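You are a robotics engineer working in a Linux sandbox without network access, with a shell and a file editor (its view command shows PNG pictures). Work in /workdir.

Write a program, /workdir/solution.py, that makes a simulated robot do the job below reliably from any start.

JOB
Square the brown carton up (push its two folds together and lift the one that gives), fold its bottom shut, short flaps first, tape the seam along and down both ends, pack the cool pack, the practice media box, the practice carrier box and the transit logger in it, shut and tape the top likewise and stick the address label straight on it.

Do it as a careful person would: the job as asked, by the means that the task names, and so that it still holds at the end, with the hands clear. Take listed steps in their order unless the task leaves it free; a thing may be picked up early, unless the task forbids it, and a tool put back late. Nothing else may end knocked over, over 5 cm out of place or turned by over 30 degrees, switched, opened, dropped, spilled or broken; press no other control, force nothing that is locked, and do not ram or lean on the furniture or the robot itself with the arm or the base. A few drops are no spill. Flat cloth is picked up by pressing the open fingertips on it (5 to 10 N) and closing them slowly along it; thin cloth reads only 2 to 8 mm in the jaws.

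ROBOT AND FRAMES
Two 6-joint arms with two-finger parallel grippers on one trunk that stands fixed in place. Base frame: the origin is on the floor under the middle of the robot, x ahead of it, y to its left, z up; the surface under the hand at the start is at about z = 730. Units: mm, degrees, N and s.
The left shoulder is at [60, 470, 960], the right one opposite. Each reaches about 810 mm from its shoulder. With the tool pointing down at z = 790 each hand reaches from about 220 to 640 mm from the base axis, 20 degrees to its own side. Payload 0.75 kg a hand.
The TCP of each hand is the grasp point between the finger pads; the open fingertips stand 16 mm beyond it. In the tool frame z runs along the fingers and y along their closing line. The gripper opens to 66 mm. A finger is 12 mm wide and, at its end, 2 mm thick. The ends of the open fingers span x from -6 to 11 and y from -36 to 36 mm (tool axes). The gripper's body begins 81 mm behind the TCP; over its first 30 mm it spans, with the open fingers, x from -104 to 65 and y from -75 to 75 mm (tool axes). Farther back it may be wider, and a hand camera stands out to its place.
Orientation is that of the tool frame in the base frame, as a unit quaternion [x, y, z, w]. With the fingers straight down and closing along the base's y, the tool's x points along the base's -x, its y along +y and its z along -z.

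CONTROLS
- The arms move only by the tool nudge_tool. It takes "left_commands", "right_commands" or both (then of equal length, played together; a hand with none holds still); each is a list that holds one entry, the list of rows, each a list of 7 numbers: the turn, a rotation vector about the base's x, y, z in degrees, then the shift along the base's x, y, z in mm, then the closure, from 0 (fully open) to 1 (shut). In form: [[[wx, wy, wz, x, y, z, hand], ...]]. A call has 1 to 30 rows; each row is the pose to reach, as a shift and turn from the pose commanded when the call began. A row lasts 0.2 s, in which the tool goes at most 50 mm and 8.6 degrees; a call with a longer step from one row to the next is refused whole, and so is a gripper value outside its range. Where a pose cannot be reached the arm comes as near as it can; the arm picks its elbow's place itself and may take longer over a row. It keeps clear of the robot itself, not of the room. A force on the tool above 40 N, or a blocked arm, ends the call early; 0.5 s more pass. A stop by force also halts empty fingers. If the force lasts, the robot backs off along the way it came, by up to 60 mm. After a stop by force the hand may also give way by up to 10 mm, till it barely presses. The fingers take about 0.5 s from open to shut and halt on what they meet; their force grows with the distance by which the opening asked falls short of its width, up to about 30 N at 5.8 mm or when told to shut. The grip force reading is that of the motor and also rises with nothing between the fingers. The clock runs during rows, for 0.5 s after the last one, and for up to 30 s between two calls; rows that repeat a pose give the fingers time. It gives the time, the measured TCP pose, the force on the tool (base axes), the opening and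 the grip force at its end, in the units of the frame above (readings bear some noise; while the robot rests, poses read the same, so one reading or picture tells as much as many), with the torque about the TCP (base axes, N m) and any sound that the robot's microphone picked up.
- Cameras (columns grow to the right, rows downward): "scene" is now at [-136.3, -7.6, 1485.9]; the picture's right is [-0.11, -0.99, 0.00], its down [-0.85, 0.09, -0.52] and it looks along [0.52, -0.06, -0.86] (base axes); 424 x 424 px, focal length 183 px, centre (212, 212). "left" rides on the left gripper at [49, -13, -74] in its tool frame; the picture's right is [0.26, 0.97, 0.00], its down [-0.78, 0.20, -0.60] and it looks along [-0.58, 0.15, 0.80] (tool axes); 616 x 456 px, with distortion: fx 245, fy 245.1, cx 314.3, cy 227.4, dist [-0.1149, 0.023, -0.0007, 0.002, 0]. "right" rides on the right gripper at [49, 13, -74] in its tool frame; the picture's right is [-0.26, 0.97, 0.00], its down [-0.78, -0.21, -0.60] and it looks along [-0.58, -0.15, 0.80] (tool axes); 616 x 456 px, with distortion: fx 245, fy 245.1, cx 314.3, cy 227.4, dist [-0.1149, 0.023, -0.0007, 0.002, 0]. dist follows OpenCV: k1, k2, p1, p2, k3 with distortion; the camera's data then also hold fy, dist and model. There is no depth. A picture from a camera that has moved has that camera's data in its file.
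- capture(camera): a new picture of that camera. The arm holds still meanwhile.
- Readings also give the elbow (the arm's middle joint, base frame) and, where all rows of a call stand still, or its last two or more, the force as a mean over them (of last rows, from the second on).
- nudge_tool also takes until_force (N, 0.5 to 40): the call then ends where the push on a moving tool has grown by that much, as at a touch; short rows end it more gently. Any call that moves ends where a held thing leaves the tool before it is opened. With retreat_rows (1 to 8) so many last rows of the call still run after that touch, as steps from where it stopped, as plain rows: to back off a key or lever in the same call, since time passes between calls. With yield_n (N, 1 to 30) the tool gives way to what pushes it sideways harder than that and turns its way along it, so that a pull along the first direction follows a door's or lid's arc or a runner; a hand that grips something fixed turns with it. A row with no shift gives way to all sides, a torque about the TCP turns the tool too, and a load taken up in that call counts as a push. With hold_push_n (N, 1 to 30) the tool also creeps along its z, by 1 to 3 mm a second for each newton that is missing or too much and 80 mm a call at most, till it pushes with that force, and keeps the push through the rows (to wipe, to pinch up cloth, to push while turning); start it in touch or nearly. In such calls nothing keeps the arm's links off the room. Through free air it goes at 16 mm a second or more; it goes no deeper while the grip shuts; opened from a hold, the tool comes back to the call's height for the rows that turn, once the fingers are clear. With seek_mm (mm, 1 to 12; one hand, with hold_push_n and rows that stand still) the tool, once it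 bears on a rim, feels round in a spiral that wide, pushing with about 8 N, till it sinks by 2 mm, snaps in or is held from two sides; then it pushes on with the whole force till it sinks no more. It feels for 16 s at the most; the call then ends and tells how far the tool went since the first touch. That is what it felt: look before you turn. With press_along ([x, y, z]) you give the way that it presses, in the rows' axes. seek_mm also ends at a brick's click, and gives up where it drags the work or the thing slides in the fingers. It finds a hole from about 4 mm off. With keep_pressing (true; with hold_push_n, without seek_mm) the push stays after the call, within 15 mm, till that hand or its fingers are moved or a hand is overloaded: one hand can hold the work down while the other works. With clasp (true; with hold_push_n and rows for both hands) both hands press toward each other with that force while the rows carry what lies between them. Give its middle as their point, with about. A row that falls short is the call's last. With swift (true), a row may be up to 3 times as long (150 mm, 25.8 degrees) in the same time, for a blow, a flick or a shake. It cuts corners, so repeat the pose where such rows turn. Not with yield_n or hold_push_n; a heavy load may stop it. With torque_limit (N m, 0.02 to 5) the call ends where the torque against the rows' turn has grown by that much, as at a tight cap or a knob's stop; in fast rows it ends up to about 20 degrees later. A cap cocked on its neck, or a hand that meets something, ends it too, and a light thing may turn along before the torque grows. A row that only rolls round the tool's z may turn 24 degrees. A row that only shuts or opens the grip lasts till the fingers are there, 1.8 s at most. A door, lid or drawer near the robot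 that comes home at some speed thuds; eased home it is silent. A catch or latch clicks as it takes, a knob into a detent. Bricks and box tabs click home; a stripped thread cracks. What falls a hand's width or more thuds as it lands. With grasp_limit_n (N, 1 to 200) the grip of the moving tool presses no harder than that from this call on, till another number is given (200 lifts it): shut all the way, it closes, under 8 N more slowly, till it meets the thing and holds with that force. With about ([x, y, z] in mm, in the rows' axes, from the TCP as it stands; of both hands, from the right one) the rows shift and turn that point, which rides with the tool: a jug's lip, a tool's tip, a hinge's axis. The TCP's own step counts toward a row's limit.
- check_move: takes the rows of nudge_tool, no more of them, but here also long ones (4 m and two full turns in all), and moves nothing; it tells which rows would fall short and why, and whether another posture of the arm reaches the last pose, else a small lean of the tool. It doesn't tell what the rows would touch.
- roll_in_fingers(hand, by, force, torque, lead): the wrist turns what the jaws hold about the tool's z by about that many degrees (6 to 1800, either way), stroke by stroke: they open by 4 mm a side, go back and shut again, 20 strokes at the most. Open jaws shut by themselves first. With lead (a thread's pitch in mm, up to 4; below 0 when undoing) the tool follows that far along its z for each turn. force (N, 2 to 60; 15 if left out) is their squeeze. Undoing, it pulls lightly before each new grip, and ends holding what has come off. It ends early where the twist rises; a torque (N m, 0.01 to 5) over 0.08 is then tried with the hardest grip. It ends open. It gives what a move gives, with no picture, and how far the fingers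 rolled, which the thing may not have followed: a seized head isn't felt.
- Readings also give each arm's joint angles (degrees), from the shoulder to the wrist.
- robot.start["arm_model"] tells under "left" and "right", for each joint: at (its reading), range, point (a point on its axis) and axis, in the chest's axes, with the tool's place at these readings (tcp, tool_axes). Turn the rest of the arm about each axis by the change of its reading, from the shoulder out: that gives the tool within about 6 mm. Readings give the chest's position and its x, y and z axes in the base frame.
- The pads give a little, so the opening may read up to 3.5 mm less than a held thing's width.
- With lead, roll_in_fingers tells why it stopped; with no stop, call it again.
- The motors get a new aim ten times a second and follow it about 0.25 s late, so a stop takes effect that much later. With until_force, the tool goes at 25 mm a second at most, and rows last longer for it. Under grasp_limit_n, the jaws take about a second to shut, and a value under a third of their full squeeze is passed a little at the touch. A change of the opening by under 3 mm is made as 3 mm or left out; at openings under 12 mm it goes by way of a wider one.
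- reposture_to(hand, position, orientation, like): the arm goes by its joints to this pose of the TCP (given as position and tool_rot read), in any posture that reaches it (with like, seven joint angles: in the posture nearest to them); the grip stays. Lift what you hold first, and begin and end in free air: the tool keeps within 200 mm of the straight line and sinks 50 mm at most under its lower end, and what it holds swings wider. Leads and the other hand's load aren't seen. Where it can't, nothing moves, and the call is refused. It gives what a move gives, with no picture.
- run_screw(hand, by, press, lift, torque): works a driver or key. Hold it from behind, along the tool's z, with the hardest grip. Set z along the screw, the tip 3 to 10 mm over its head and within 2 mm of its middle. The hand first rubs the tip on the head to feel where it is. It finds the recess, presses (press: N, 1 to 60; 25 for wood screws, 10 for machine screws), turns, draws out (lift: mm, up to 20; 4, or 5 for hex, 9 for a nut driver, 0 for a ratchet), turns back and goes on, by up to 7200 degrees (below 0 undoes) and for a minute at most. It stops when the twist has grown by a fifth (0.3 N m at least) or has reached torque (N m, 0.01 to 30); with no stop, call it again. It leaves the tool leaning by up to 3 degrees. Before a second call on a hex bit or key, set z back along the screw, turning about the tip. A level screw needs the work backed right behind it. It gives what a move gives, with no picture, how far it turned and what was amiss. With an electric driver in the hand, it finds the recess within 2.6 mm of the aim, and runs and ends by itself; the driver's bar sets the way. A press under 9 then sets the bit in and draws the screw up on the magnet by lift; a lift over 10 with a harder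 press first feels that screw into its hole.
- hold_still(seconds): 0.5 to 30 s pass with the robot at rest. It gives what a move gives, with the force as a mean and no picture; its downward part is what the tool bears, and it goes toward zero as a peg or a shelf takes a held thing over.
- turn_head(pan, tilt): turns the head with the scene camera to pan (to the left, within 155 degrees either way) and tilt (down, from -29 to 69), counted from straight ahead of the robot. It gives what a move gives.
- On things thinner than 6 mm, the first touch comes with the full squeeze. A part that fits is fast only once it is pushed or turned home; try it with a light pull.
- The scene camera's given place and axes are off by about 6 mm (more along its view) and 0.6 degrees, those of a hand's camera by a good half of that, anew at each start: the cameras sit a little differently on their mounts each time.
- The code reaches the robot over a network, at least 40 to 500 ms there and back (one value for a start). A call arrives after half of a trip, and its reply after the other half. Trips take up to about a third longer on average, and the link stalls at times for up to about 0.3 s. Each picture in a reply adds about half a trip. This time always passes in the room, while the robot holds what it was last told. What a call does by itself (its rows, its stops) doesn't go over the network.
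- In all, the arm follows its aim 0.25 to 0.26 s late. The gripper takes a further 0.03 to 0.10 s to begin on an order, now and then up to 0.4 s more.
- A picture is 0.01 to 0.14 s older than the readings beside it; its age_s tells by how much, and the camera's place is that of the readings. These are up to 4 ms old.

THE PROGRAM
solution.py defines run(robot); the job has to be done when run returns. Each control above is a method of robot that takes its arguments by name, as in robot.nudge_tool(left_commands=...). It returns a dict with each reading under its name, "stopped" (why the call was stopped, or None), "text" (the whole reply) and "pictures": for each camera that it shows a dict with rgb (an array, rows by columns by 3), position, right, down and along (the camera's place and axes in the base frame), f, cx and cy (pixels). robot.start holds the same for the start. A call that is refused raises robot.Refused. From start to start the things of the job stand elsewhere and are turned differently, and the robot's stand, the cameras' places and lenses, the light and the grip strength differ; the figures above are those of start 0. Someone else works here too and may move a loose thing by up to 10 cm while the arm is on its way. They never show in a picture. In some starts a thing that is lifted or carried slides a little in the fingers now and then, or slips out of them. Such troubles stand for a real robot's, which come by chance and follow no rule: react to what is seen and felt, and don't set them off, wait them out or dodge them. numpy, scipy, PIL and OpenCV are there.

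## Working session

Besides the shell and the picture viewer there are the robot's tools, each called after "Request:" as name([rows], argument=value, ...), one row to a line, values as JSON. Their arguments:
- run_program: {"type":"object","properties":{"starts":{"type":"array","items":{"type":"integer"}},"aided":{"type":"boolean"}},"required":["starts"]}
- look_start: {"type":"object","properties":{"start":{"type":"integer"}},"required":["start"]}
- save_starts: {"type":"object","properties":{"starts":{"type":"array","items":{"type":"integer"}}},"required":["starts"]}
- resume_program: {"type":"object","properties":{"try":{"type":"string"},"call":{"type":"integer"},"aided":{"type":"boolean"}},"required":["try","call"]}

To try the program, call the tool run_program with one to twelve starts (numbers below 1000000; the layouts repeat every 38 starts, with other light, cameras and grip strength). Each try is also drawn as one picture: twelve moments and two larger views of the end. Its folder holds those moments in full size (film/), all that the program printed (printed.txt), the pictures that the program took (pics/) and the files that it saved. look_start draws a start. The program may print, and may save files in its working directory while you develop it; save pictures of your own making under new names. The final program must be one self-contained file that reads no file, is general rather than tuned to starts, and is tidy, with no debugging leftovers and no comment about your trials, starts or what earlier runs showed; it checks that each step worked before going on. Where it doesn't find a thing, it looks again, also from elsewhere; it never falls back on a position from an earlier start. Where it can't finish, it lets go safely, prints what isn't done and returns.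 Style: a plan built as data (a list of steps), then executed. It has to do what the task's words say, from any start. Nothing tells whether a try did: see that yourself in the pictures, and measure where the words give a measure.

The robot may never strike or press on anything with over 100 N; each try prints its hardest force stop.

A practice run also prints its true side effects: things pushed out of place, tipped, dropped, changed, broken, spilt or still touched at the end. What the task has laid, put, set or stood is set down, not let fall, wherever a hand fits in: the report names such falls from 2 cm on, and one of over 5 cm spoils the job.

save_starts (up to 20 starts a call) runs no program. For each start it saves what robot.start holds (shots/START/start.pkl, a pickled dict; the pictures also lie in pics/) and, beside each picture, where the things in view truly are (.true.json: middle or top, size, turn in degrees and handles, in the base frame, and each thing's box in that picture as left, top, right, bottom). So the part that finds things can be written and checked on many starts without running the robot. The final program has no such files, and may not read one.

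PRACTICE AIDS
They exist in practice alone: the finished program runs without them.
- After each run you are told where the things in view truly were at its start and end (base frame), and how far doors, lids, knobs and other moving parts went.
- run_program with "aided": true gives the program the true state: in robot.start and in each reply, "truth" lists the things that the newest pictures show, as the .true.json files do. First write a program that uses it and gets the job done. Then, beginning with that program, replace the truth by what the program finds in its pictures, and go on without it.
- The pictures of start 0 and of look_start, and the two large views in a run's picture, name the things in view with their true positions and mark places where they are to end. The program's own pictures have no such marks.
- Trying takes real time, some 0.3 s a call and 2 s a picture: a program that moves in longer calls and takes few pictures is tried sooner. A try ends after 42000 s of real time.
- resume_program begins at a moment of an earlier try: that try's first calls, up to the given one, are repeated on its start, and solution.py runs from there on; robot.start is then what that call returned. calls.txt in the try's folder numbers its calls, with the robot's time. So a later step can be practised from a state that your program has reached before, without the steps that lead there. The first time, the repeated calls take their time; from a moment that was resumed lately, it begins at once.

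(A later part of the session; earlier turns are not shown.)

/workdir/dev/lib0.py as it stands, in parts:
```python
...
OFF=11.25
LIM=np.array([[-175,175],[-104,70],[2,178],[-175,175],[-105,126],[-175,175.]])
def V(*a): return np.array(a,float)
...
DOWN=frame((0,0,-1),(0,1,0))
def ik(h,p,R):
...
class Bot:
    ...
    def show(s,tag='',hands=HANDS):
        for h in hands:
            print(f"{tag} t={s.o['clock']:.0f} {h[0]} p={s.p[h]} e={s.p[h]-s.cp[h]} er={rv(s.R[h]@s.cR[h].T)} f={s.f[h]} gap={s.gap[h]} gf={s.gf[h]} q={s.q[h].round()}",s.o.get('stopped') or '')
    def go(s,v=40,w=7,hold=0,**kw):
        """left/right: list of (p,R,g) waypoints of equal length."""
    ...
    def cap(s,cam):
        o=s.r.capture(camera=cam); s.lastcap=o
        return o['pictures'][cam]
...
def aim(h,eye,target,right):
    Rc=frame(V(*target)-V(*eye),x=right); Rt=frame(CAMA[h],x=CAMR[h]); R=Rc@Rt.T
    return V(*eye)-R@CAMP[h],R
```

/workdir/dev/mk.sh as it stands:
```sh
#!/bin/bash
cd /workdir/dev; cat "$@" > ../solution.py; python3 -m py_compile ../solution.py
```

Request:
run_program(starts=[3], aided=true)

```text
start 3: the program ran to its end; ended at 21 s after 18 calls; force stops 0; side effects: none; picture: runs/003_start3/film.png
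truly, at the start (base frame, mm): brown carton middle [420.0, -15.0, 732.0], turned -90.0 degrees; cool pack middle [367.0, 174.0, 742.0], turned 162.0 degrees; brown carton inside top [375.0, -15.0, 808.0], turned -90.0 degrees; practice media box middle [363.0, 392.0, 749.0], turned -106.0 degrees; practice carrier box middle [549.0, 256.0, 743.0], turned -108.0 degrees; transit logger middle [432.0, 276.0, 739.0], turned 107.0 degrees; address label middle [375.0, -535.0, 806.0], turned -90.0 degrees; brown carton back bottom flap middle [331.0, -165.0, 741.0], turned to 0.0 degrees (shut 90.0, open 0.0); brown carton back wall middle [420.0, -165.0, 741.0], turned to 178.0 degrees (shut 90.0, open 0.0); brown carton front bottom flap middle [331.0, -15.0, 732.0], turned to 0.0 degrees (shut 90.0, open 0.0); brown carton left bottom flap middle [335.0, 20.0, 738.0], turned to 0.0 degrees (shut 90.0, open 0.0); brown carton left wall middle [420.0, 20.0, 738.0], turned to 2.0 degrees (shut 90.0, open 0.0); brown carton back top flap middle [509.0, -165.0, 741.0], turned to 0.0 degrees (shut 90.0, open 0.0); brown carton front top flap middle [509.0, -15.0, 732.0], turned to 0.0 degrees (shut 90.0, open 0.0); brown carton left top flap middle [505.0, 20.0, 738.0], turned to 0.0 degrees (shut 90.0, open 0.0); blue tape gun middle [444.0, -391.0, 759.0], turned 10.0 degrees
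truly, at the end (base frame, mm): brown carton middle [420.0, -15.0, 732.0], turned -90.0 degrees; cool pack middle [367.0, 174.0, 742.0], turned 162.0 degrees; brown carton inside top [375.0, -15.0, 808.0], turned -90.0 degrees; practice media box middle [363.0, 392.0, 749.0], turned -106.0 degrees; practice carrier box middle [549.0, 256.0, 743.0], turned -108.0 degrees; transit logger middle [432.0, 276.0, 739.0], turned 107.0 degrees; address label middle [375.0, -535.0, 806.0], turned -90.0 degrees; label feeder middle [401.0, -535.0, 767.0], turned -90.0 degrees; blue tape gun middle [444.0, -391.0, 759.0], turned 10.0 degrees; brown carton right bottom flap middle [335.0, -200.0, 734.0], turned to -0.0 degrees (shut 90.0, open 0.0); brown carton right wall middle [420.0, -200.0, 734.0], turned to 2.0 degrees (shut 90.0, open 0.0); brown carton back bottom flap middle [331.0, -165.0, 741.0], turned to 0.0 degrees (shut 90.0, open 0.0); brown carton back wall middle [420.0, -165.0, 741.0], turned to 178.0 degrees (shut 90.0, open 0.0); brown carton left bottom flap middle [335.0, 20.0, 738.0], turned to 0.0 degrees (shut 90.0, open 0.0); brown carton back top flap middle [509.0, -165.0, 741.0], turned to 0.0 degrees (shut 90.0, open 0.0); brown carton left wall middle [420.0, 20.0, 738.0], turned to 2.0 degrees (shut 90.0, open 0.0)
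truly, parts that move: brown carton back bottom flap turns from 90 (shut) to 0 (open) degrees: 0 at the start, 0 to 0 on the way, 0 at the end; brown carton back wall turns from 90 (shut) to 0 (open) degrees: 178 at the start, 178 to 178 on the way, 178 at the end; brown carton front bottom flap turns from 90 (shut) to 0 (open) degrees: 0 at the start, 0 to 0 on the way, 0 at the end; brown carton left bottom flap turns from 90 (shut) to 0 (open) degrees: 0 at the start, 0 to 0 on the way, 0 at the end; brown carton left wall turns from 90 (shut) to 0 (open) degrees: 2 at the start, 2 to 2 on the way, 2 at the end; brown carton back top flap turns from 90 (shut) to 0 (open) degrees: 0 at the start, 0 to 0 on the way, 0 at the end; brown carton front top flap turns from 90 (shut) to 0 (open) degrees: 0 at the start, 0 to 0 on the way, 0 at the end; brown carton left top flap turns from 90 (shut) to 0 (open) degrees: 0 at the start, 0 to 0 on the way, 0 at the end
ures']) dict_keys([])
 t=2 l p=[ 300.2  328.  1022. ] e=[ 0.2 -2.   2. ] er=[ 0.1  0.3 -0. ] f=[ 5.2 -2.5  2.2] gap=66.0 gf=0.0 q=[ 30. -14. 113.   0.  82.  30.] 
 t=2 r p=[ 300.7 -327.7 1024.2] e=[0.7 2.3 4.2] er=[0.3 0.1 0. ] f=[4.7 2.6 1.7] gap=66.0 gf=0.1 q=[ 30. -15. 112.   0.  82.  30.] 
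dict_keys(['stopped', 'text', 'taken', 'truth', 'pictures'])
taken
[ 509.2  -99.  1009.3] [array([ 53.5,  24.4,  85.9, -69.4,  48.6,  77.6]), array([  53.5,   24.4,   85.9,  110.6,  -48.6, -102.4])]
 t=5 r p=[ 506.4 -102.8 1007.2] e=[-2.8 -3.8 -2.1] er=[-0.   1.   0.7] f=[-3.8 -5.9  0.1] gap=66.0 gf=0.0 q=[ 53.  24.  87. -68.  48.  77.] 
[ 605.   -23.4 1067.8] [array([ 50.9,  47.2,  42. , -67.7,  49.8,  58.1]), array([  50.9,   47.2,   42. ,  112.3,  -49.8, -121.9])]
 t=7 r p=[ 603.8  -21.  1062.5] e=[-1.2  2.4 -5.3] er=[-0.8  0.7  1.2] f=[-6.8 -9.2 -0.4] gap=66.0 gf=0.1 q=[ 51.  47.  43. -67.  49.  57.] 
[ 605.2 -190.3 1067.9] [array([ 38.4,  21.6,  86.4, -86.8,  36.9,  83.7]), array([ 38.4,  21.6,  86.4,  93.2, -36.9, -96.3])]
 t=9 r p=[ 609.4 -188.6 1053.6] e=[  4.2   1.7 -14.3] er=[-0.8  1.3  0.6] f=[ 8.2  5.8 -0.1] gap=66.0 gf=0.1 q=[ 38.  23.  86. -86.  36.  83.] 
[ 599.4 -190.3  906.9] [array([ 37.4,  33.4,  91.3, -87.8,  32. ,  93.6]), array([ 37.4,  33.4,  91.3,  92.2, -32. , -86.4])]
 t=11 r p=[ 596.2 -188.5  909.6] e=[-3.2  1.8  2.7] er=[ 0.3 -0.1  0.8] f=[-0.5  0.2  2.6] gap=66.0 gf=0.1 q=[ 38.  33.  92. -88.  31.  94.] 
[599.2 -23.2 906.9] [array([ 49.9,  54.6,  50.5, -62.4,  44.6,  65.4]), array([  49.9,   54.6,   50.5,  117.6,  -44.6, -114.6])]
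 t=13 r p=[593.3 -24.7 901.4] e=[-5.9 -1.5 -5.5] er=[-0.2  0.6  1.3] f=[-7.1 -9.3  2.3] gap=66.0 gf=0.1 q=[ 50.  53.  54. -63.  43.  67.] 
[ 418.8 -390.3  912.3] [array([10.5, 21.8, 91.7,  3.7, 88.6, -5.2]), array([  10.5,   21.8,   91.7, -176.3,  -88.6,  174.8])]
 t=16 r p=[ 419.3 -390.2  915.2] e=[0.5 0.1 2.9] er=[ 0.9 -0.2 -0.6] f=[2.6 0.7 1.1] gap=66.0 gf=0.1 q=[10. 21. 92.  4. 89. -5.] 
[ 503.3 -370.3  846.7] [array([11.7, 36.1, 78.7,  2.3, 77.6, -3.9]), array([  11.7,   36.1,   78.7, -177.7,  -77.6,  176.1])]
 t=18 r p=[ 495.5 -372.2  849. ] e=[-7.8 -1.9  2.3] er=[ 0.8  1.  -0.6] f=[-7.3 -0.3  0.8] gap=66.0 gf=0.0 q=[11. 35. 80.  3. 78. -4.] 
[ 332.9 -532.6  896.6] [array([-10.3,   2.5, 121.1,  -3.9,  68.9, -22.6]), array([-10.3,   2.5, 121.1, 176.1, -68.9, 157.4])]
 t=20 r p=[ 332.1 -530.9  898.4] e=[-0.8  1.7  1.8] er=[ 1.4  0.9 -0.3] f=[ 7.6 -0.3 -0.8] gap=66.0 gf=0.1 q=[-11.   3. 120.  -3.  70. -24.]
```

```bash
cd /workdir; ls runs/003_start3 runs/003_start3/pics runs/003_start3/film | tr '\n' ' '; head -c 1500 runs/003_start3/printed.txt; cat > dev/mont.py <<'EOF'
import sys,cv2,numpy as np
# usage: mont.py out cols scale rot files...
out,cols,sc,rot=sys.argv[1],int(sys.argv[2]),float(sys.argv[3]),int(sys.argv[4])
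ims=[]
for f in sys.argv[5:]:
    im=cv2.imread(f)
    if rot and ('_left' in f or '_right' in f): im=im[::-1,::-1]
    im=cv2.resize(im,None,fx=sc,fy=sc,interpolation=cv2.INTER_CUBIC if sc>1 else cv2.INTER_AREA).copy()
    cv2.putText(im,f.split('/')[-1][:-4],(3,14),0,.45,(0,0,255),1); ims.append(im)
H=max(i.shape[0] for i in ims);W=max(i.shape[1] for i in ims)
ims=[cv2.copyMakeBorder(i,0,H-i.shape[0],0,W-i.shape[1],0) for i in ims]
while len(ims)%cols: ims.append(ims[0]*0)
cv2.imwrite(out,np.vstack([np.hstack(ims[i:i+cols]) for i in range(0,len(ims),cols)]))
EOF
python3 dev/mont.py tmp/a.png 2 1.2 1 $(ls runs/003_start3/pics/*_right.png | sed -n '3,6p')
```

```text
runs/003_start3: calls.txt film film.png pics printed.txt solution.py  runs/003_start3/film: 00_0s.png 01_0s.png 02_2s.png 03_2s.png 04_2s.png 05_9s.png 06_9s.png 07_16s.png 08_16s.png 09_16s.png 10_21s.png 11_21s.png  runs/003_start3/pics: 000_left.json 000_left.png 000_right.json 000_right.png 000_scene.json 000_scene.png 002_scene.json 002_scene.png 004_right.json 004_right.png 006_right.json 006_right.png 009_right.json 009_right.png 011_right.json 011_right.png 013_right.json 013_right.png 016_right.json 016_right.png 018_right.json 018_right.png 020_right.json 020_right.png ['Refused', 'start']
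clock: 1.8
left_position: [300.2, 328.0, 1022.0]
left_tool_rot: [0.0, 1.0, 0.001, -0.003]
left_ft_force: [5.2, -2.5, 2.2]
left_moment: [0.13, 0.13, 0.03]
left_finger_gap: 66.0
left_grip_force: 0.0
left_joint angles: [30.5, -14.3, 0.0, 112.7, 0.1, 82.0, 30.4]
left_elbow: [46.3, 477.8, 1264.9]
right_position: [300.7, -327.7, 1024.2]
right_tool_rot: [0.0, 1.0, 0.003, -0.001]
right_ft_force: [4.7, 2.6, 1.7]
right_moment: [-0.1, 0.09, 0.0]
right_finger_gap: 66.0
right_grip_force: 0.1
right_joint angles: [30.3, -14.6, 0.0, 112.5, 0.4, 82.0, 30.3]
right_elbow: [45.2, -479.1, 1265.1]
left joints allow a turn about the tool's z of: [200.0, -140.0]
right joints allow a turn about the tool's z of: [140.0, -200.0]
chest position: [-0.1, 0.1, 959.9]
chest axes: [[1.0, 0.0, 0.0], [0.0, 1.0, 0.0], [0.0, 0.0, 1.0]]
head pan, tilt: [-7.4, 63.3]
dict_keys(['stopped', 'text', 'clock', 'left_position', 'left_tool_rot', 'left_ft_force', 'left_moment', 'left_finger_gap', 'left_grip_force', 'left_joint angles', 'left_elbow', 'right_position', 'right_tool_rot', 'right_ft_force', 'right_moment', 'right_finger_gap', 'right_grip_force', 'right_joint angles', 'right_elbow', "left joints allow a turn about the tool's z of", "right joints allow a turn about the tool's z of", 'chest position', 'chest axes', 'head pan, tilt', 'truth', 'pictures']) dict_keys([])
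 t=2 l p=[ 300.2  328.  1022. ] e=[ 0.2 -2.   2. ] er=[ 0.1  0.3 -0. ] f=[ 5.2 -2.5  2.2] gap=66.0 gf=0.0 q=[ 30. -14. 113.   0
```

View /workdir/tmp/a.png

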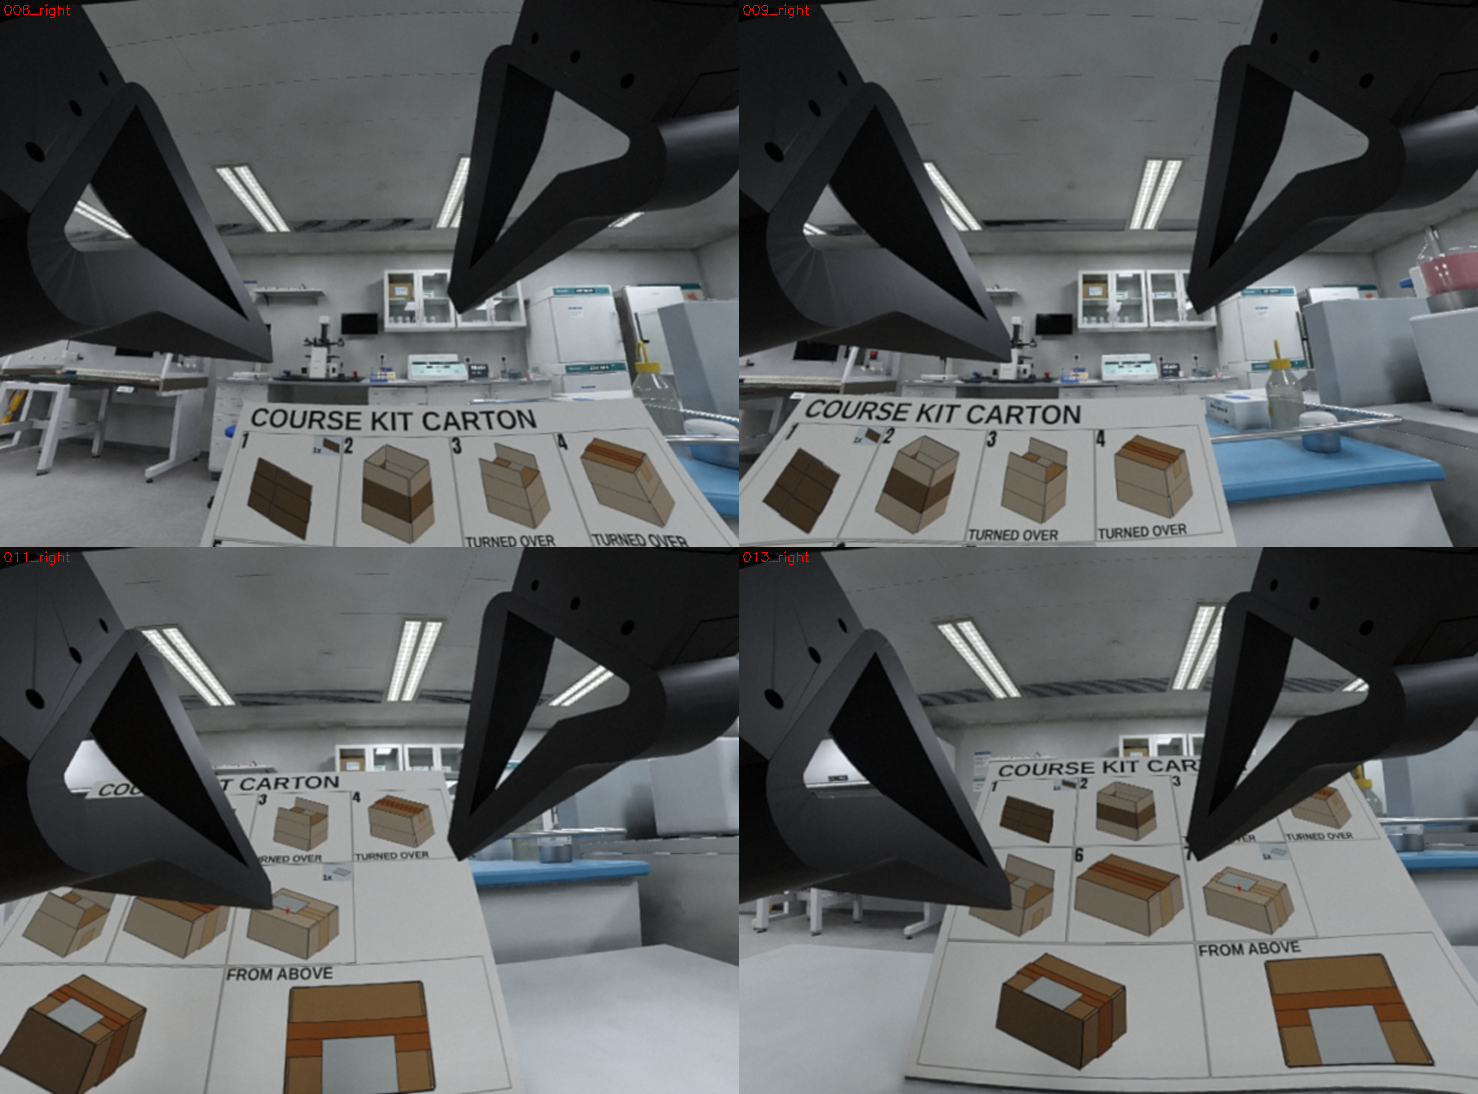

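```bash
cd /workdir; python3 dev/mont.py tmp/a.png 2 1.3 1 runs/003_start3/pics/{016,018,020}_right.png runs/003_start3/pics/002_scene.png; python3 -c "
from PIL import Image; print(Image.open('runs/003_start3/film.png').size, Image.open('runs/003_start3/film/11_21s.png').size)"; cat runs/003_start3/calls.txt | head -5
```

```text
(1280, 1000) (640, 400)
1 1.8 s nudge_tool
2 2.0 s capture
3 4.8 s nudge_tool
4 5.0 s capture
5 6.7 s nudge_tool
```

View /workdir/tmp/a.png

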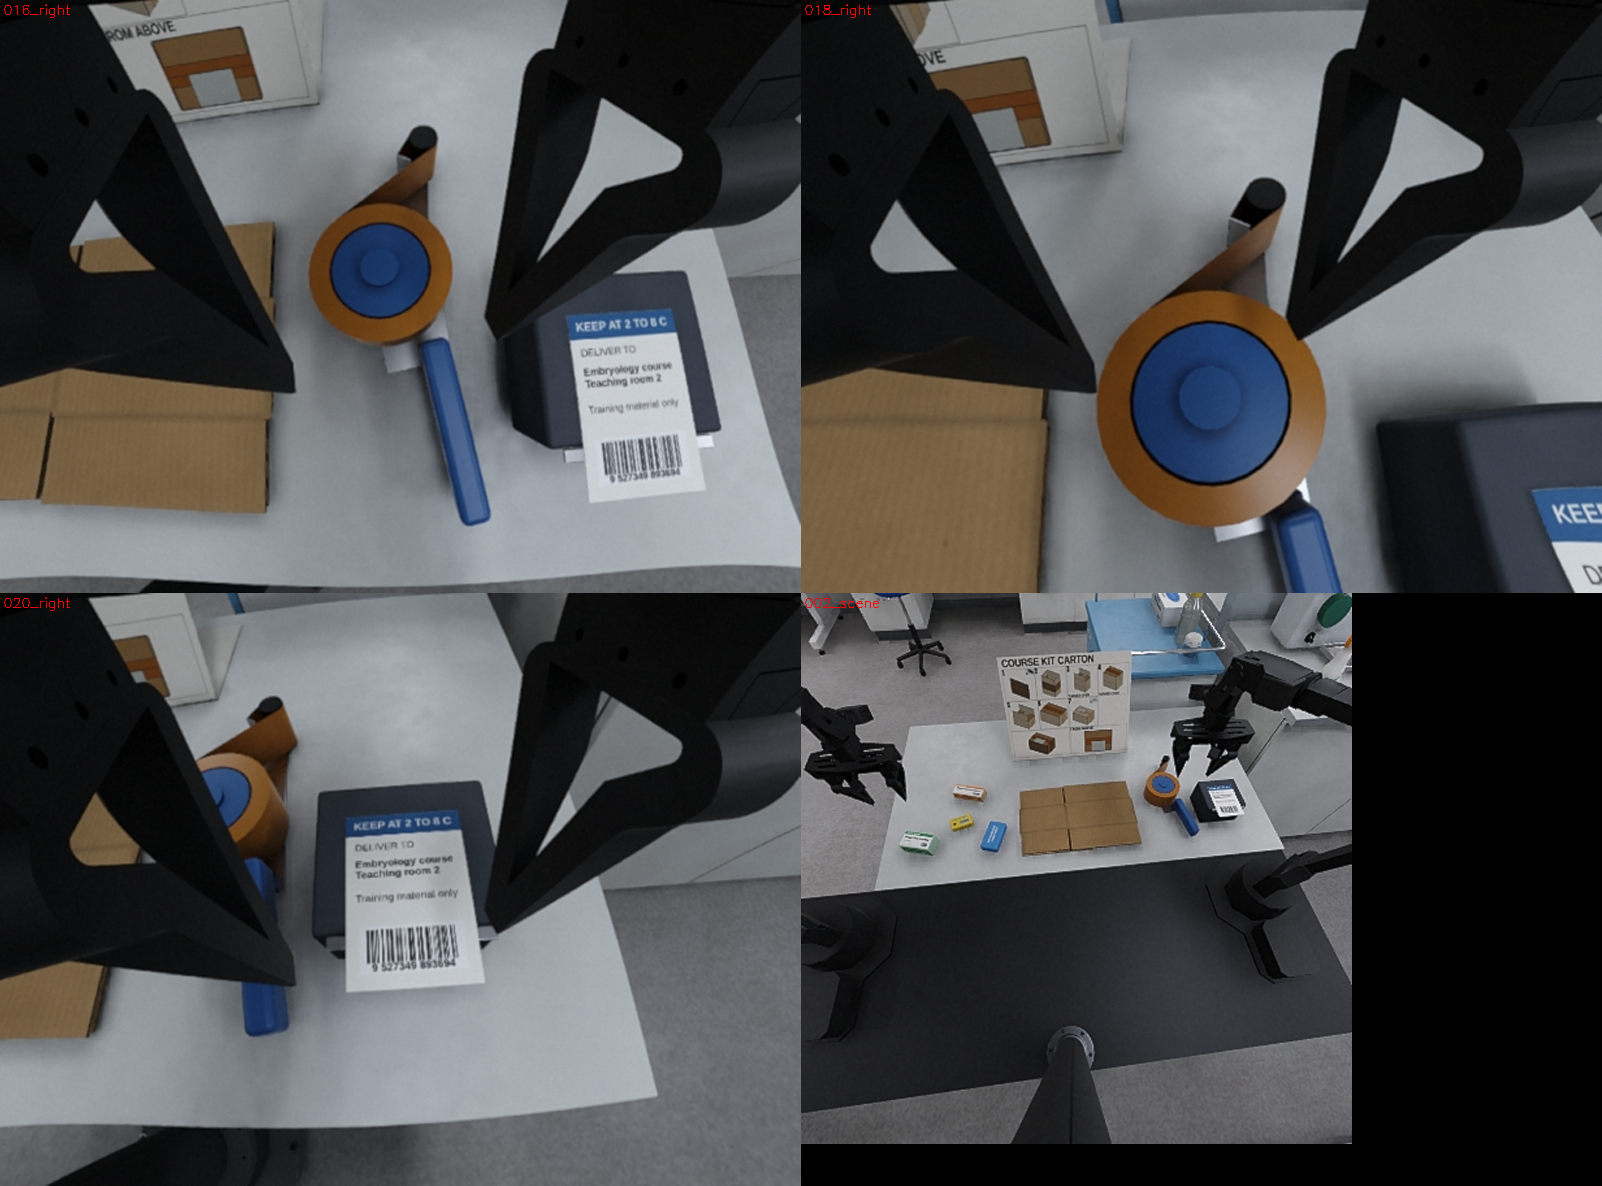

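View /workdir/runs/003_start3/film.png

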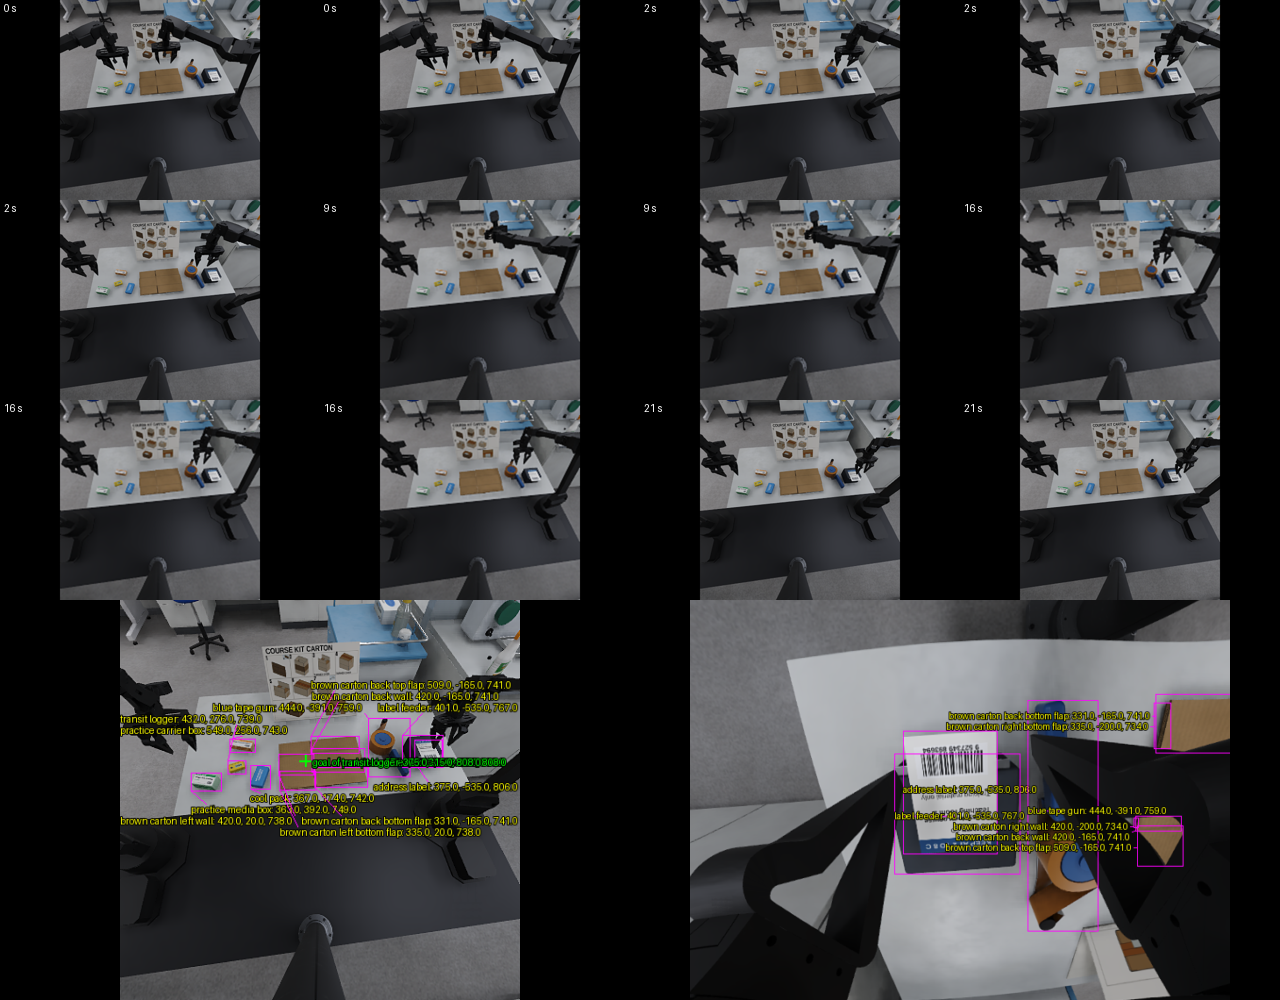

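```bash
cd /workdir/dev; cat > e2.py <<'EOF'
def run(robot):
    b=Bot(robot)
    b.go(left=(V(300,330,1020),DOWN),right=(V(400,-330,1020),DOWN))
    for eye,tg,r in [((600,-360,925),(575,-365,760),(0,1,0)),((590,-460,880),(580,-365,760),(1,0,0)),((560,-250,860),(580,-365,760),(-1,0,0)),
                     ((680,-360,900),(580,-365,760),(0,1,0)),((440,-390,1060),(441,-390,730),(0,1,0)),((300,-300,900),(380,-420,760),(-1,1,0)),((240,-530,900),(330,-535,790),(0,1,0))]:
        p,R=aim('right',eye,tg,r); print(p,ik('right',p,R))
        b.go(right=[(b.cp['right']*[1,1,0]+[0,0,950],),(p*[1,1,0]+[0,0,950],R),(p,R)]); b.show('',['right']); b.cap('right')
        for t in b.lastcap['truth']:
            if 'gun' in t['name'] or 'feeder' in t['name']: print(t)
EOF
./mk.sh lib0.py e2.py; python3 -c "
from lib0 import *
for eye,tg,r in [((600,-360,925),(575,-365,760),(0,1,0)),((590,-460,880),(580,-365,760),(1,0,0)),((560,-250,860),(580,-365,760),(-1,0,0)),
                     ((680,-360,900),(580,-365,760),(0,1,0)),((440,-390,1060),(441,-390,730),(0,1,0)),((300,-300,900),(380,-420,760),(-1,1,0)),((240,-530,900),(330,-535,790),(0,1,0))]:
    p,R=aim('right',eye,tg,r); print(p,R[:,2],ik('right',p,R))
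"
```

```text
[ 582.8 -363.   837. ] [-0.7 -0.  -0.7] []
[ 583.8 -401.5  812.2] [-0.1  1.  -0.3] [array([-13.1,  66. ,  57.2,  68.7,  95.1,  41.9]), array([ -13.1,   66. ,   57.2, -111.3,  -95.1, -138.1])]
[ 572.  -319.5  804.6] [ 0.1 -1.  -0.1] []
[ 624.9 -362.9  829.3] [-1.  -0.  -0.3] []
[ 436.5 -390.3  970.4] [-0.6 -0.  -0.8] [array([  9.2,  31.4,  69.1,   5.8, 115.8,  -4.9]), array([   9.2,   31.4,   69.1, -174.2, -115.8,  175.1])]
[ 333.3 -356.3  838.6] [-0.1 -0.9 -0.4] [array([ 45. ,  37.3, 104.9, -34.6,  94.9,  12.6]), array([  45. ,   37.3,  104.9,  145.4,  -94.9, -167.4])]
[ 293.8 -533.5  828.3] [ 0. -0. -1.] [array([-14.2,  -2.7, 144.2,  -2.1,  35.7, -26.1]), array([-14.2,  -2.7, 144.2, 177.9, -35.7, 153.9])]
```

```bash
cd /workdir/dev; cat >> lib0.py <<'EOF'
def margin(h,p,R):
    best=(-999,None)
    for q in ik(h,p,R)[:1]:
        m=min((q-LIM[:,0]).min(),(LIM[:,1]-q).min(),(q[2]-OFF-10))
        best=(m,q)
    return best
def aim_best(h,eye,tg,zmin=830):
    best=None
    for a in range(0,360,10):
        p,R=aim(h,eye,tg,(np.cos(np.radians(a)),np.sin(np.radians(a)),0))
        m,q=margin(h,p,R)
        low=min((p+R@V(x,y,z))[2] for x,y,z in [(0,36,16),(0,-36,16)]+[(x,y,-81) for x in(-104,65) for y in(-75,75)])
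        if m>5 and low>zmin:
            c=abs(q[3])+abs(q[5])*.5+abs(q[4]-70)
            if best is None or c<best[0]: best=(c,p,R,q)
    return best
EOF
cat > e2.py <<'EOF'
VIEWS=[((585,-362,900),(580,-365,760)),((560,-480,880),(580,-365,760)),((560,-270,900),(580,-365,760)),
                     ((640,-360,920),(580,-365,760)),((440,-390,1060),(441,-390,730)),((320,-320,920),(380,-420,760)),((240,-530,910),(330,-535,790))]
def run(robot):
    b=Bot(robot)
    b.go(left=(V(300,330,1020),DOWN),right=(V(400,-330,1020),DOWN))
    for eye,tg in VIEWS:
        a=aim_best('right',eye,tg,800)
        if a is None: continue
        _,p,R,q=a
        b.go(right=[(b.cp['right']*[1,1,0]+[0,0,950],),(V(400,-380,950),DOWN),(p*[1,1,0]+[0,0,950],R),(p,R)]); b.show('',['right']); b.cap('right')
        for t in b.lastcap['truth']:
            if 'gun' in t['name'] or 'feeder' in t['name']: print(t)
EOF
./mk.sh lib0.py e2.py; cd ..; python3 -c "
from solution import *
for eye,tg in VIEWS:
    a=aim_best('right',eye,tg,800); print(a and (a[1],a[2][:,2],a[3]))
"
```

```text
None
None
(array([ 569.1, -317.2,  824.2]), array([-0.1,  0. , -1. ]), array([15.9, 47.5, 61.1,  2.2, 75.5, 73.1]))
(array([ 610.1, -359.2,  835.4]), array([ 0. ,  0.5, -0.9]), array([  1.4,  49.2,  60.5,  30.8,  71.7, 103.5]))
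(array([ 436.6, -391. ,  970.4]), array([-0.6, -0.1, -0.8]), array([ 11.5,  31.8,  68.4,   0.7, 116.5, -13.3]))
(array([ 343.9, -364.4,  845.8]), array([-0.2, -0.2, -0.9]), array([ 24.4,  16.2, 115.1,  -6.6,  67.8,  45.1]))
(array([ 290.7, -533.3,  836.1]), array([ 0., -0., -1.]), array([-13.9,  -3.4, 142.7,  -2.6,  40.3, -25.6]))
```

```bash
cd /workdir/dev; sed -i 's/(585,-362,900)/(585,-362,918)/; s/(560,-480,880)/(570,-470,905)/' e2.py; ./mk.sh lib0.py e2.py; cd ..; python3 -c "
from solution import *
for eye,tg in VIEWS[:2]:
    a=aim_best('right',eye,tg,800); print(a and (a[1],a[2][:,2],a[3]))
"
```

```text
(array([ 581.8, -359.9,  828.4]), array([-0. ,  0.6, -0.8]), array([-0.7, 46.5, 69.8, 38.1, 71. , 59.8]))
(array([ 574.8, -420.6,  830.3]), array([-0., -0., -1.]), array([  5.6,  42.3,  69.6,  -0.4,  70.2, -90.7]))
```

Request:
run_program(starts=[3], aided=true)

```text
start 3: the program ran to its end; ended at 46 s after 17 calls; force stops 0; side effects: none; picture: runs/004_start3/film.png
truly, at the start (base frame, mm): brown carton middle [420.0, -15.0, 732.0], turned -90.0 degrees; cool pack middle [367.0, 174.0, 742.0], turned 162.0 degrees; brown carton inside top [375.0, -15.0, 808.0], turned -90.0 degrees; practice media box middle [363.0, 392.0, 749.0], turned -106.0 degrees; practice carrier box middle [549.0, 256.0, 743.0], turned -108.0 degrees; transit logger middle [432.0, 276.0, 739.0], turned 107.0 degrees; address label middle [375.0, -535.0, 806.0], turned -90.0 degrees; brown carton back bottom flap middle [331.0, -165.0, 741.0], turned to 0.0 degrees (shut 90.0, open 0.0); brown carton back wall middle [420.0, -165.0, 741.0], turned to 178.0 degrees (shut 90.0, open 0.0); brown carton front bottom flap middle [331.0, -15.0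, 732.0], turned to 0.0 degrees (shut 90.0, open 0.0); brown carton left bottom flap middle [335.0, 20.0, 738.0], turned to 0.0 degrees (shut 90.0, open 0.0); brown carton left wall middle [420.0, 20.0, 738.0], turned to 2.0 degrees (shut 90.0, open 0.0); brown carton back top flap middle [509.0, -165.0, 741.0], turned to 0.0 degrees (shut 90.0, open 0.0); brown carton front top flap middle [509.0, -15.0, 732.0], turned to 0.0 degrees (shut 90.0, open 0.0); brown carton left top flap middle [505.0, 20.0, 738.0], turned to 0.0 degrees (shut 90.0, open 0.0); blue tape gun middle [444.0, -391.0, 759.0], turned 10.0 degrees
truly, at the end (base frame, mm): brown carton middle [420.0, -15.0, 732.0], turned -90.0 degrees; cool pack middle [367.0, 174.0, 742.0], turned 162.0 degrees; brown carton inside top [375.0, -15.0, 808.0], turned -90.0 degrees; practice media box middle [363.0, 392.0, 749.0], turned -106.0 degrees; practice carrier box middle [549.0, 256.0, 743.0], turned -108.0 degrees; transit logger middle [432.0, 276.0, 739.0], turned 107.0 degrees; address label middle [375.0, -535.0, 806.0], turned -90.0 degrees; label feeder middle [401.0, -535.0, 767.0], turned -90.0 degrees; blue tape gun middle [444.0, -391.0, 759.0], turned 10.0 degrees; brown carton right bottom flap middle [335.0, -200.0, 734.0], turned to -0.0 degrees (shut 90.0, open 0.0); brown carton right wall middle [420.0, -200.0, 734.0], turned to 2.0 degrees (shut 90.0, open 0.0); brown carton back bottom flap middle [331.0, -165.0, 741.0], turned to 0.0 degrees (shut 90.0, open 0.0); brown carton back wall middle [420.0, -165.0, 741.0], turned to 178.0 degrees (shut 90.0, open 0.0); brown carton left bottom flap middle [335.0, 20.0, 738.0], turned to 0.0 degrees (shut 90.0, open 0.0); brown carton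 left wall middle [420.0, 20.0, 738.0], turned to 2.0 degrees (shut 90.0, open 0.0); brown carton back top flap middle [509.0, -165.0, 741.0], turned to 0.0 degrees (shut 90.0, open 0.0)
truly, parts that move: brown carton back bottom flap turns from 90 (shut) to 0 (open) degrees: 0 at the start, 0 to 0 on the way, 0 at the end; brown carton back wall turns from 90 (shut) to 0 (open) degrees: 178 at the start, 178 to 178 on the way, 178 at the end; brown carton front bottom flap turns from 90 (shut) to 0 (open) degrees: 0 at the start, 0 to 0 on the way, 0 at the end; brown carton left bottom flap turns from 90 (shut) to 0 (open) degrees: 0 at the start, 0 to 0 on the way, 0 at the end; brown carton left wall turns from 90 (shut) to 0 (open) degrees: 2 at the start, 2 to 2 on the way, 2 at the end; brown carton back top flap turns from 90 (shut) to 0 (open) degrees: 0 at the start, 0 to 0 on the way, 0 at the end; brown carton front top flap turns from 90 (shut) to 0 (open) degrees: 0 at the start, 0 to 0 on the way, 0 at the end; brown carton left top flap turns from 90 (shut) to 0 (open) degrees: 0 at the start, 0 to 0 on the way, 0 at the end
dles': [[355.0, -424.0, 759.0]]}
{'name': 'label feeder', 'centre': [401.0, -535.0, 767.0], 'size': [120.0, 118.0, 75.0], 'yaw': -90.0, 'tilt': 0, 'foot_top_z': [730.0, 805.0]}
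 t=22 r p=[ 568.  -319.   828.9] e=[-1.1 -1.8  4.7] er=[-0.3 -0.6 -0.3] f=[0.1 0.6 2.9] gap=66.0 gf=0.0 q=[16. 46. 62.  2. 75. 74.] 
{'name': 'blue tape gun', 'centre': [444.0, -391.0, 759.0], 'size': [307.0, 125.0, 58.0], 'yaw': 10.0, 'tilt': 0, 'foot_top_z': [730.0, 788.0], 'handles': [[355.0, -424.0, 759.0]]}
{'name': 'label feeder', 'centre': [401.0, -535.0, 767.0], 'size': [120.0, 118.0, 75.0], 'yaw': -90.0, 'tilt': 0, 'foot_top_z': [730.0, 805.0]}
 t=31 r p=[ 607.6 -360.1  840.2] e=[-2.5 -0.9  4.8] er=[-1.4  0.4 -0.1] f=[ 0.4 -0.3  2.3] gap=66.0 gf=0.1 q=[  2.  48.  61.  29.  72. 105.] 
{'name': 'blue tape gun', 'centre': [444.0, -391.0, 759.0], 'size': [307.0, 125.0, 58.0], 'yaw': 10.0, 'tilt': 0, 'foot_top_z': [730.0, 788.0], 'handles': [[355.0, -424.0, 759.0]]}
{'name': 'label feeder', 'centre': [401.0, -535.0, 767.0], 'size': [120.0, 118.0, 75.0], 'yaw': -90.0, 'tilt': 0, 'foot_top_z': [730.0, 805.0]}
 t=37 r p=[ 434.3 -391.2  972.3] e=[-2.3 -0.2  1.9] er=[ 0.7  0.5 -0.9] f=[-8.5 -1.3 -1.3] gap=66.0 gf=0.0 q=[ 11.  32.  69.   2. 117. -13.] 
{'name': 'blue tape gun', 'centre': [444.0, -391.0, 759.0], 'size': [307.0, 125.0, 58.0], 'yaw': 10.0, 'tilt': 0, 'foot_top_z': [730.0, 788.0], 'handles': [[355.0, -424.0, 759.0]]}
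{'name': 'label feeder', 'centre': [401.0, -535.0, 767.0], 'size': [120.0, 118.0, 75.0], 'yaw': -90.0, 'tilt': 0, 'foot_top_z': [730.0, 805.0]}
 t=41 r p=[ 342.5 -365.   854.4] e=[-1.4 -0.6  8.6] er=[ 1.  -0.6  0. ] f=[0.9 0.8 2.6] gap=66.0 gf=0.1 q=[ 24.  14. 116.  -6.  68.  44.] 
{'name': 'blue tape gun', 'centre': [444.0, -391.0, 759.0], 'size': [307.0, 125.0, 58.0], 'yaw': 10.0, 'tilt': 0, 'foot_top_z': [730.0, 788.0], 'handles': [[355.0, -424.0, 759.0]]}
{'name': 'label feeder', 'centre': [401.0, -535.0, 767.0], 'size': [120.0, 118.0, 75.0], 'yaw': -90.0, 'tilt': 0, 'foot_top_z': [730.0, 805.0]}
 t=45 r p=[ 289.7 -534.2  844.8] e=[-1.  -0.9  8.7] er=[ 1.4 -0.1 -0.2] f=[ 0.6 -0.2  2.3] gap=66.0 gf=0.1 q=[-15.  -5. 142.  -0.  43. -28.] 
{'name': 'label feeder', 'centre': [401.0, -535.0, 767.0], 'size': [120.0, 118.0, 75.0], 'yaw': -90.0, 'tilt': 0, 'foot_top_z': [730.0, 805.0]}
{'name': 'blue tape gun', 'centre': [444.0, -391.0, 759.0], 'size': [307.0, 125.0, 58.0], 'yaw': 10.0, 'tilt': 0, 'foot_top_z': [730.0, 788.0], 'handles': [[355.0, -424.0, 759.0]]}
```

```bash
cd /workdir; python3 - <<'EOF'
import cv2,glob,numpy as np
fs=sorted(glob.glob('runs/004_start3/pics/*_right.png'))[1:]
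ims=[cv2.imread(f)[::-1,::-1] for f in fs]
cr=[cv2.resize(i[128:328,200:400],None,fx=3,fy=3,interpolation=cv2.INTER_CUBIC) for i in ims[:4]]
cr+= [cv2.resize(ims[5][78:378,150:450],(600,600),interpolation=cv2.INTER_CUBIC),cv2.resize(ims[6][78:378,150:450],(600,600),interpolation=cv2.INTER_CUBIC)]
m=np.vstack([np.hstack(cr[:3]),np.hstack(cr[3:])]); m=(255*(m/255.)**.7).astype('uint8')
cv2.imwrite('tmp/a.png',cv2.resize(m,None,fx=.85,fy=.85,interpolation=cv2.INTER_AREA))
EOF
```

```text
(no output)
```

View /workdir/tmp/a.png

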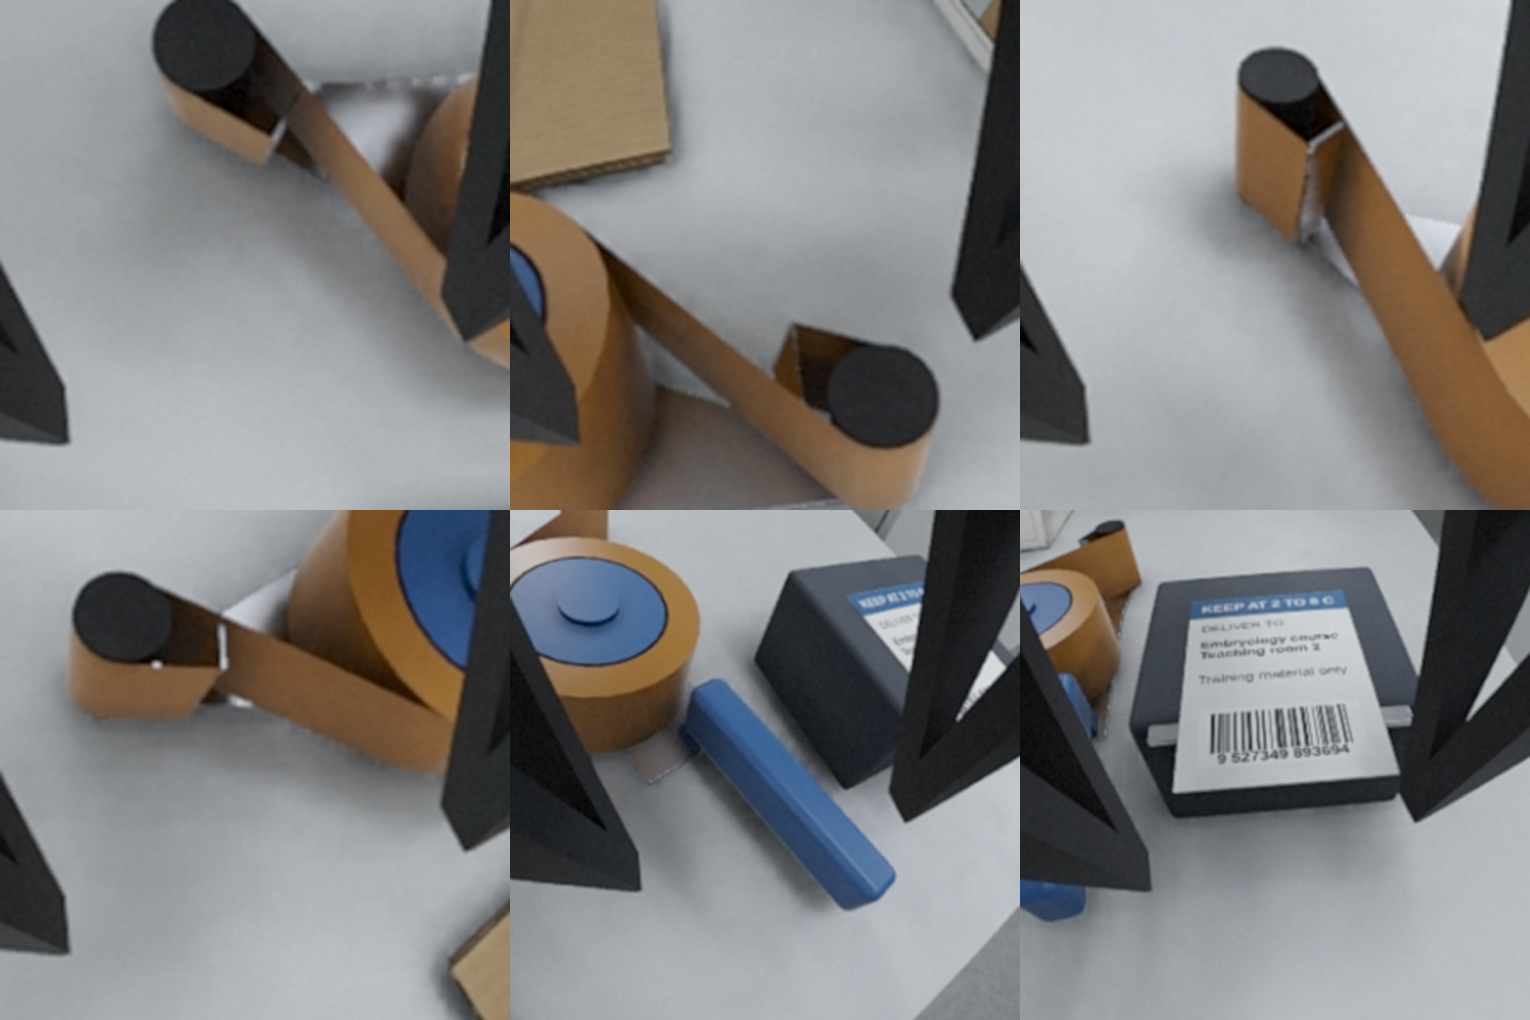

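```bash
cd /workdir/dev; cat > cam.py <<'EOF'
import json,cv2,numpy as np
from lib0 import *
def load(f):
    d=json.load(open(f[:-4]+'.json')); d['rgb']=cv2.imread(f)[...,::-1].copy()
    return d
class Cam:
    def __init__(s,d):
        s.im=d['rgb']; s.p=V(*d['position']); R=np.column_stack([d['right'],d['down'],d['along']]); s.R=Rot.from_matrix(R).as_matrix()
        s.K=np.array([[d['f'],0,d['cx']],[0,d.get('fy',d['f']),d['cy']],[0,0,1.]]); s.D=V(*d.get('dist',[0]*5))
    def proj(s,P):
        P=np.asarray(P,float); c=(P-s.p)@s.R; z=np.maximum(c[...,2],1e-3); x=c[...,0]/z; y=c[...,1]/z
        r2=np.minimum(x*x+y*y,9); k1,k2,p1,p2,k3=s.D; a=1+k1*r2+k2*r2*r2+k3*r2**3
        xd=x*a+2*p1*x*y+p2*(r2+2*x*x); yd=y*a+p1*(r2+2*y*y)+2*p2*x*y
        return np.stack([xd*s.K[0,0]+s.K[0,2],yd*s.K[1,1]+s.K[1,2]],-1)
    def ray(s,uv):
        uv=np.asarray(uv,float); n=cv2.undistortPointsIter(uv.reshape(-1,1,2),s.K,s.D,None,None,(3,40,1e-6)).reshape(-1,2)
        return (np.c_[n,np.ones(len(n))]@s.R.T).reshape(uv.shape[:-1]+(3,))
    def hit(s,uv,z):
        r=s.ray(uv); return s.p+r*((z-s.p[2])/r[...,2:3])
    def ortho(s,x0,x1,y0,y1,z,res=1.):
        X,Y=np.meshgrid(np.arange(x1,x0,-res),np.arange(y1,y0,-res),indexing='ij')
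        uv=s.proj(np.stack([X,Y,X*0+z],-1)).astype('float32')
        return cv2.remap(s.im,uv[...,0],uv[...,1],cv2.INTER_CUBIC)
def grid(im,x0,x1,y0,y1,res,step=50):
    im=im.copy()
    for x in range(int(np.ceil(x0/step))*step,int(x1),step):
        r=int((x1-x)/res); im[r:r+1,::3]=(255,0,0); cv2.putText(im,str(x),(0,r),0,.4,(255,0,0),1)
    for y in range(int(np.ceil(y0/step))*step,int(y1),step):
        r=int((y1-y)/res); im[::3,r:r+1]=(255,0,0); cv2.putText(im,str(y),(r,12),0,.4,(255,0,0),1)
    return im
EOF
python3 - <<'EOF'
from cam import *
import glob
fs=sorted(glob.glob('../runs/004_start3/pics/*_right.png'))
c=Cam(load(fs[5])); a=grid(c.ortho(250,650,-620,-220,786,.6),250,650,-620,-220,.6)
c=Cam(load('../runs/003_start3/pics/016_right.png')); b=grid(c.ortho(250,650,-620,-220,786,.6),250,650,-620,-220,.6)
cv2.imwrite('../tmp/a.png',np.hstack([a,b])[...,::-1])
EOF
```

```text
(no output)
```

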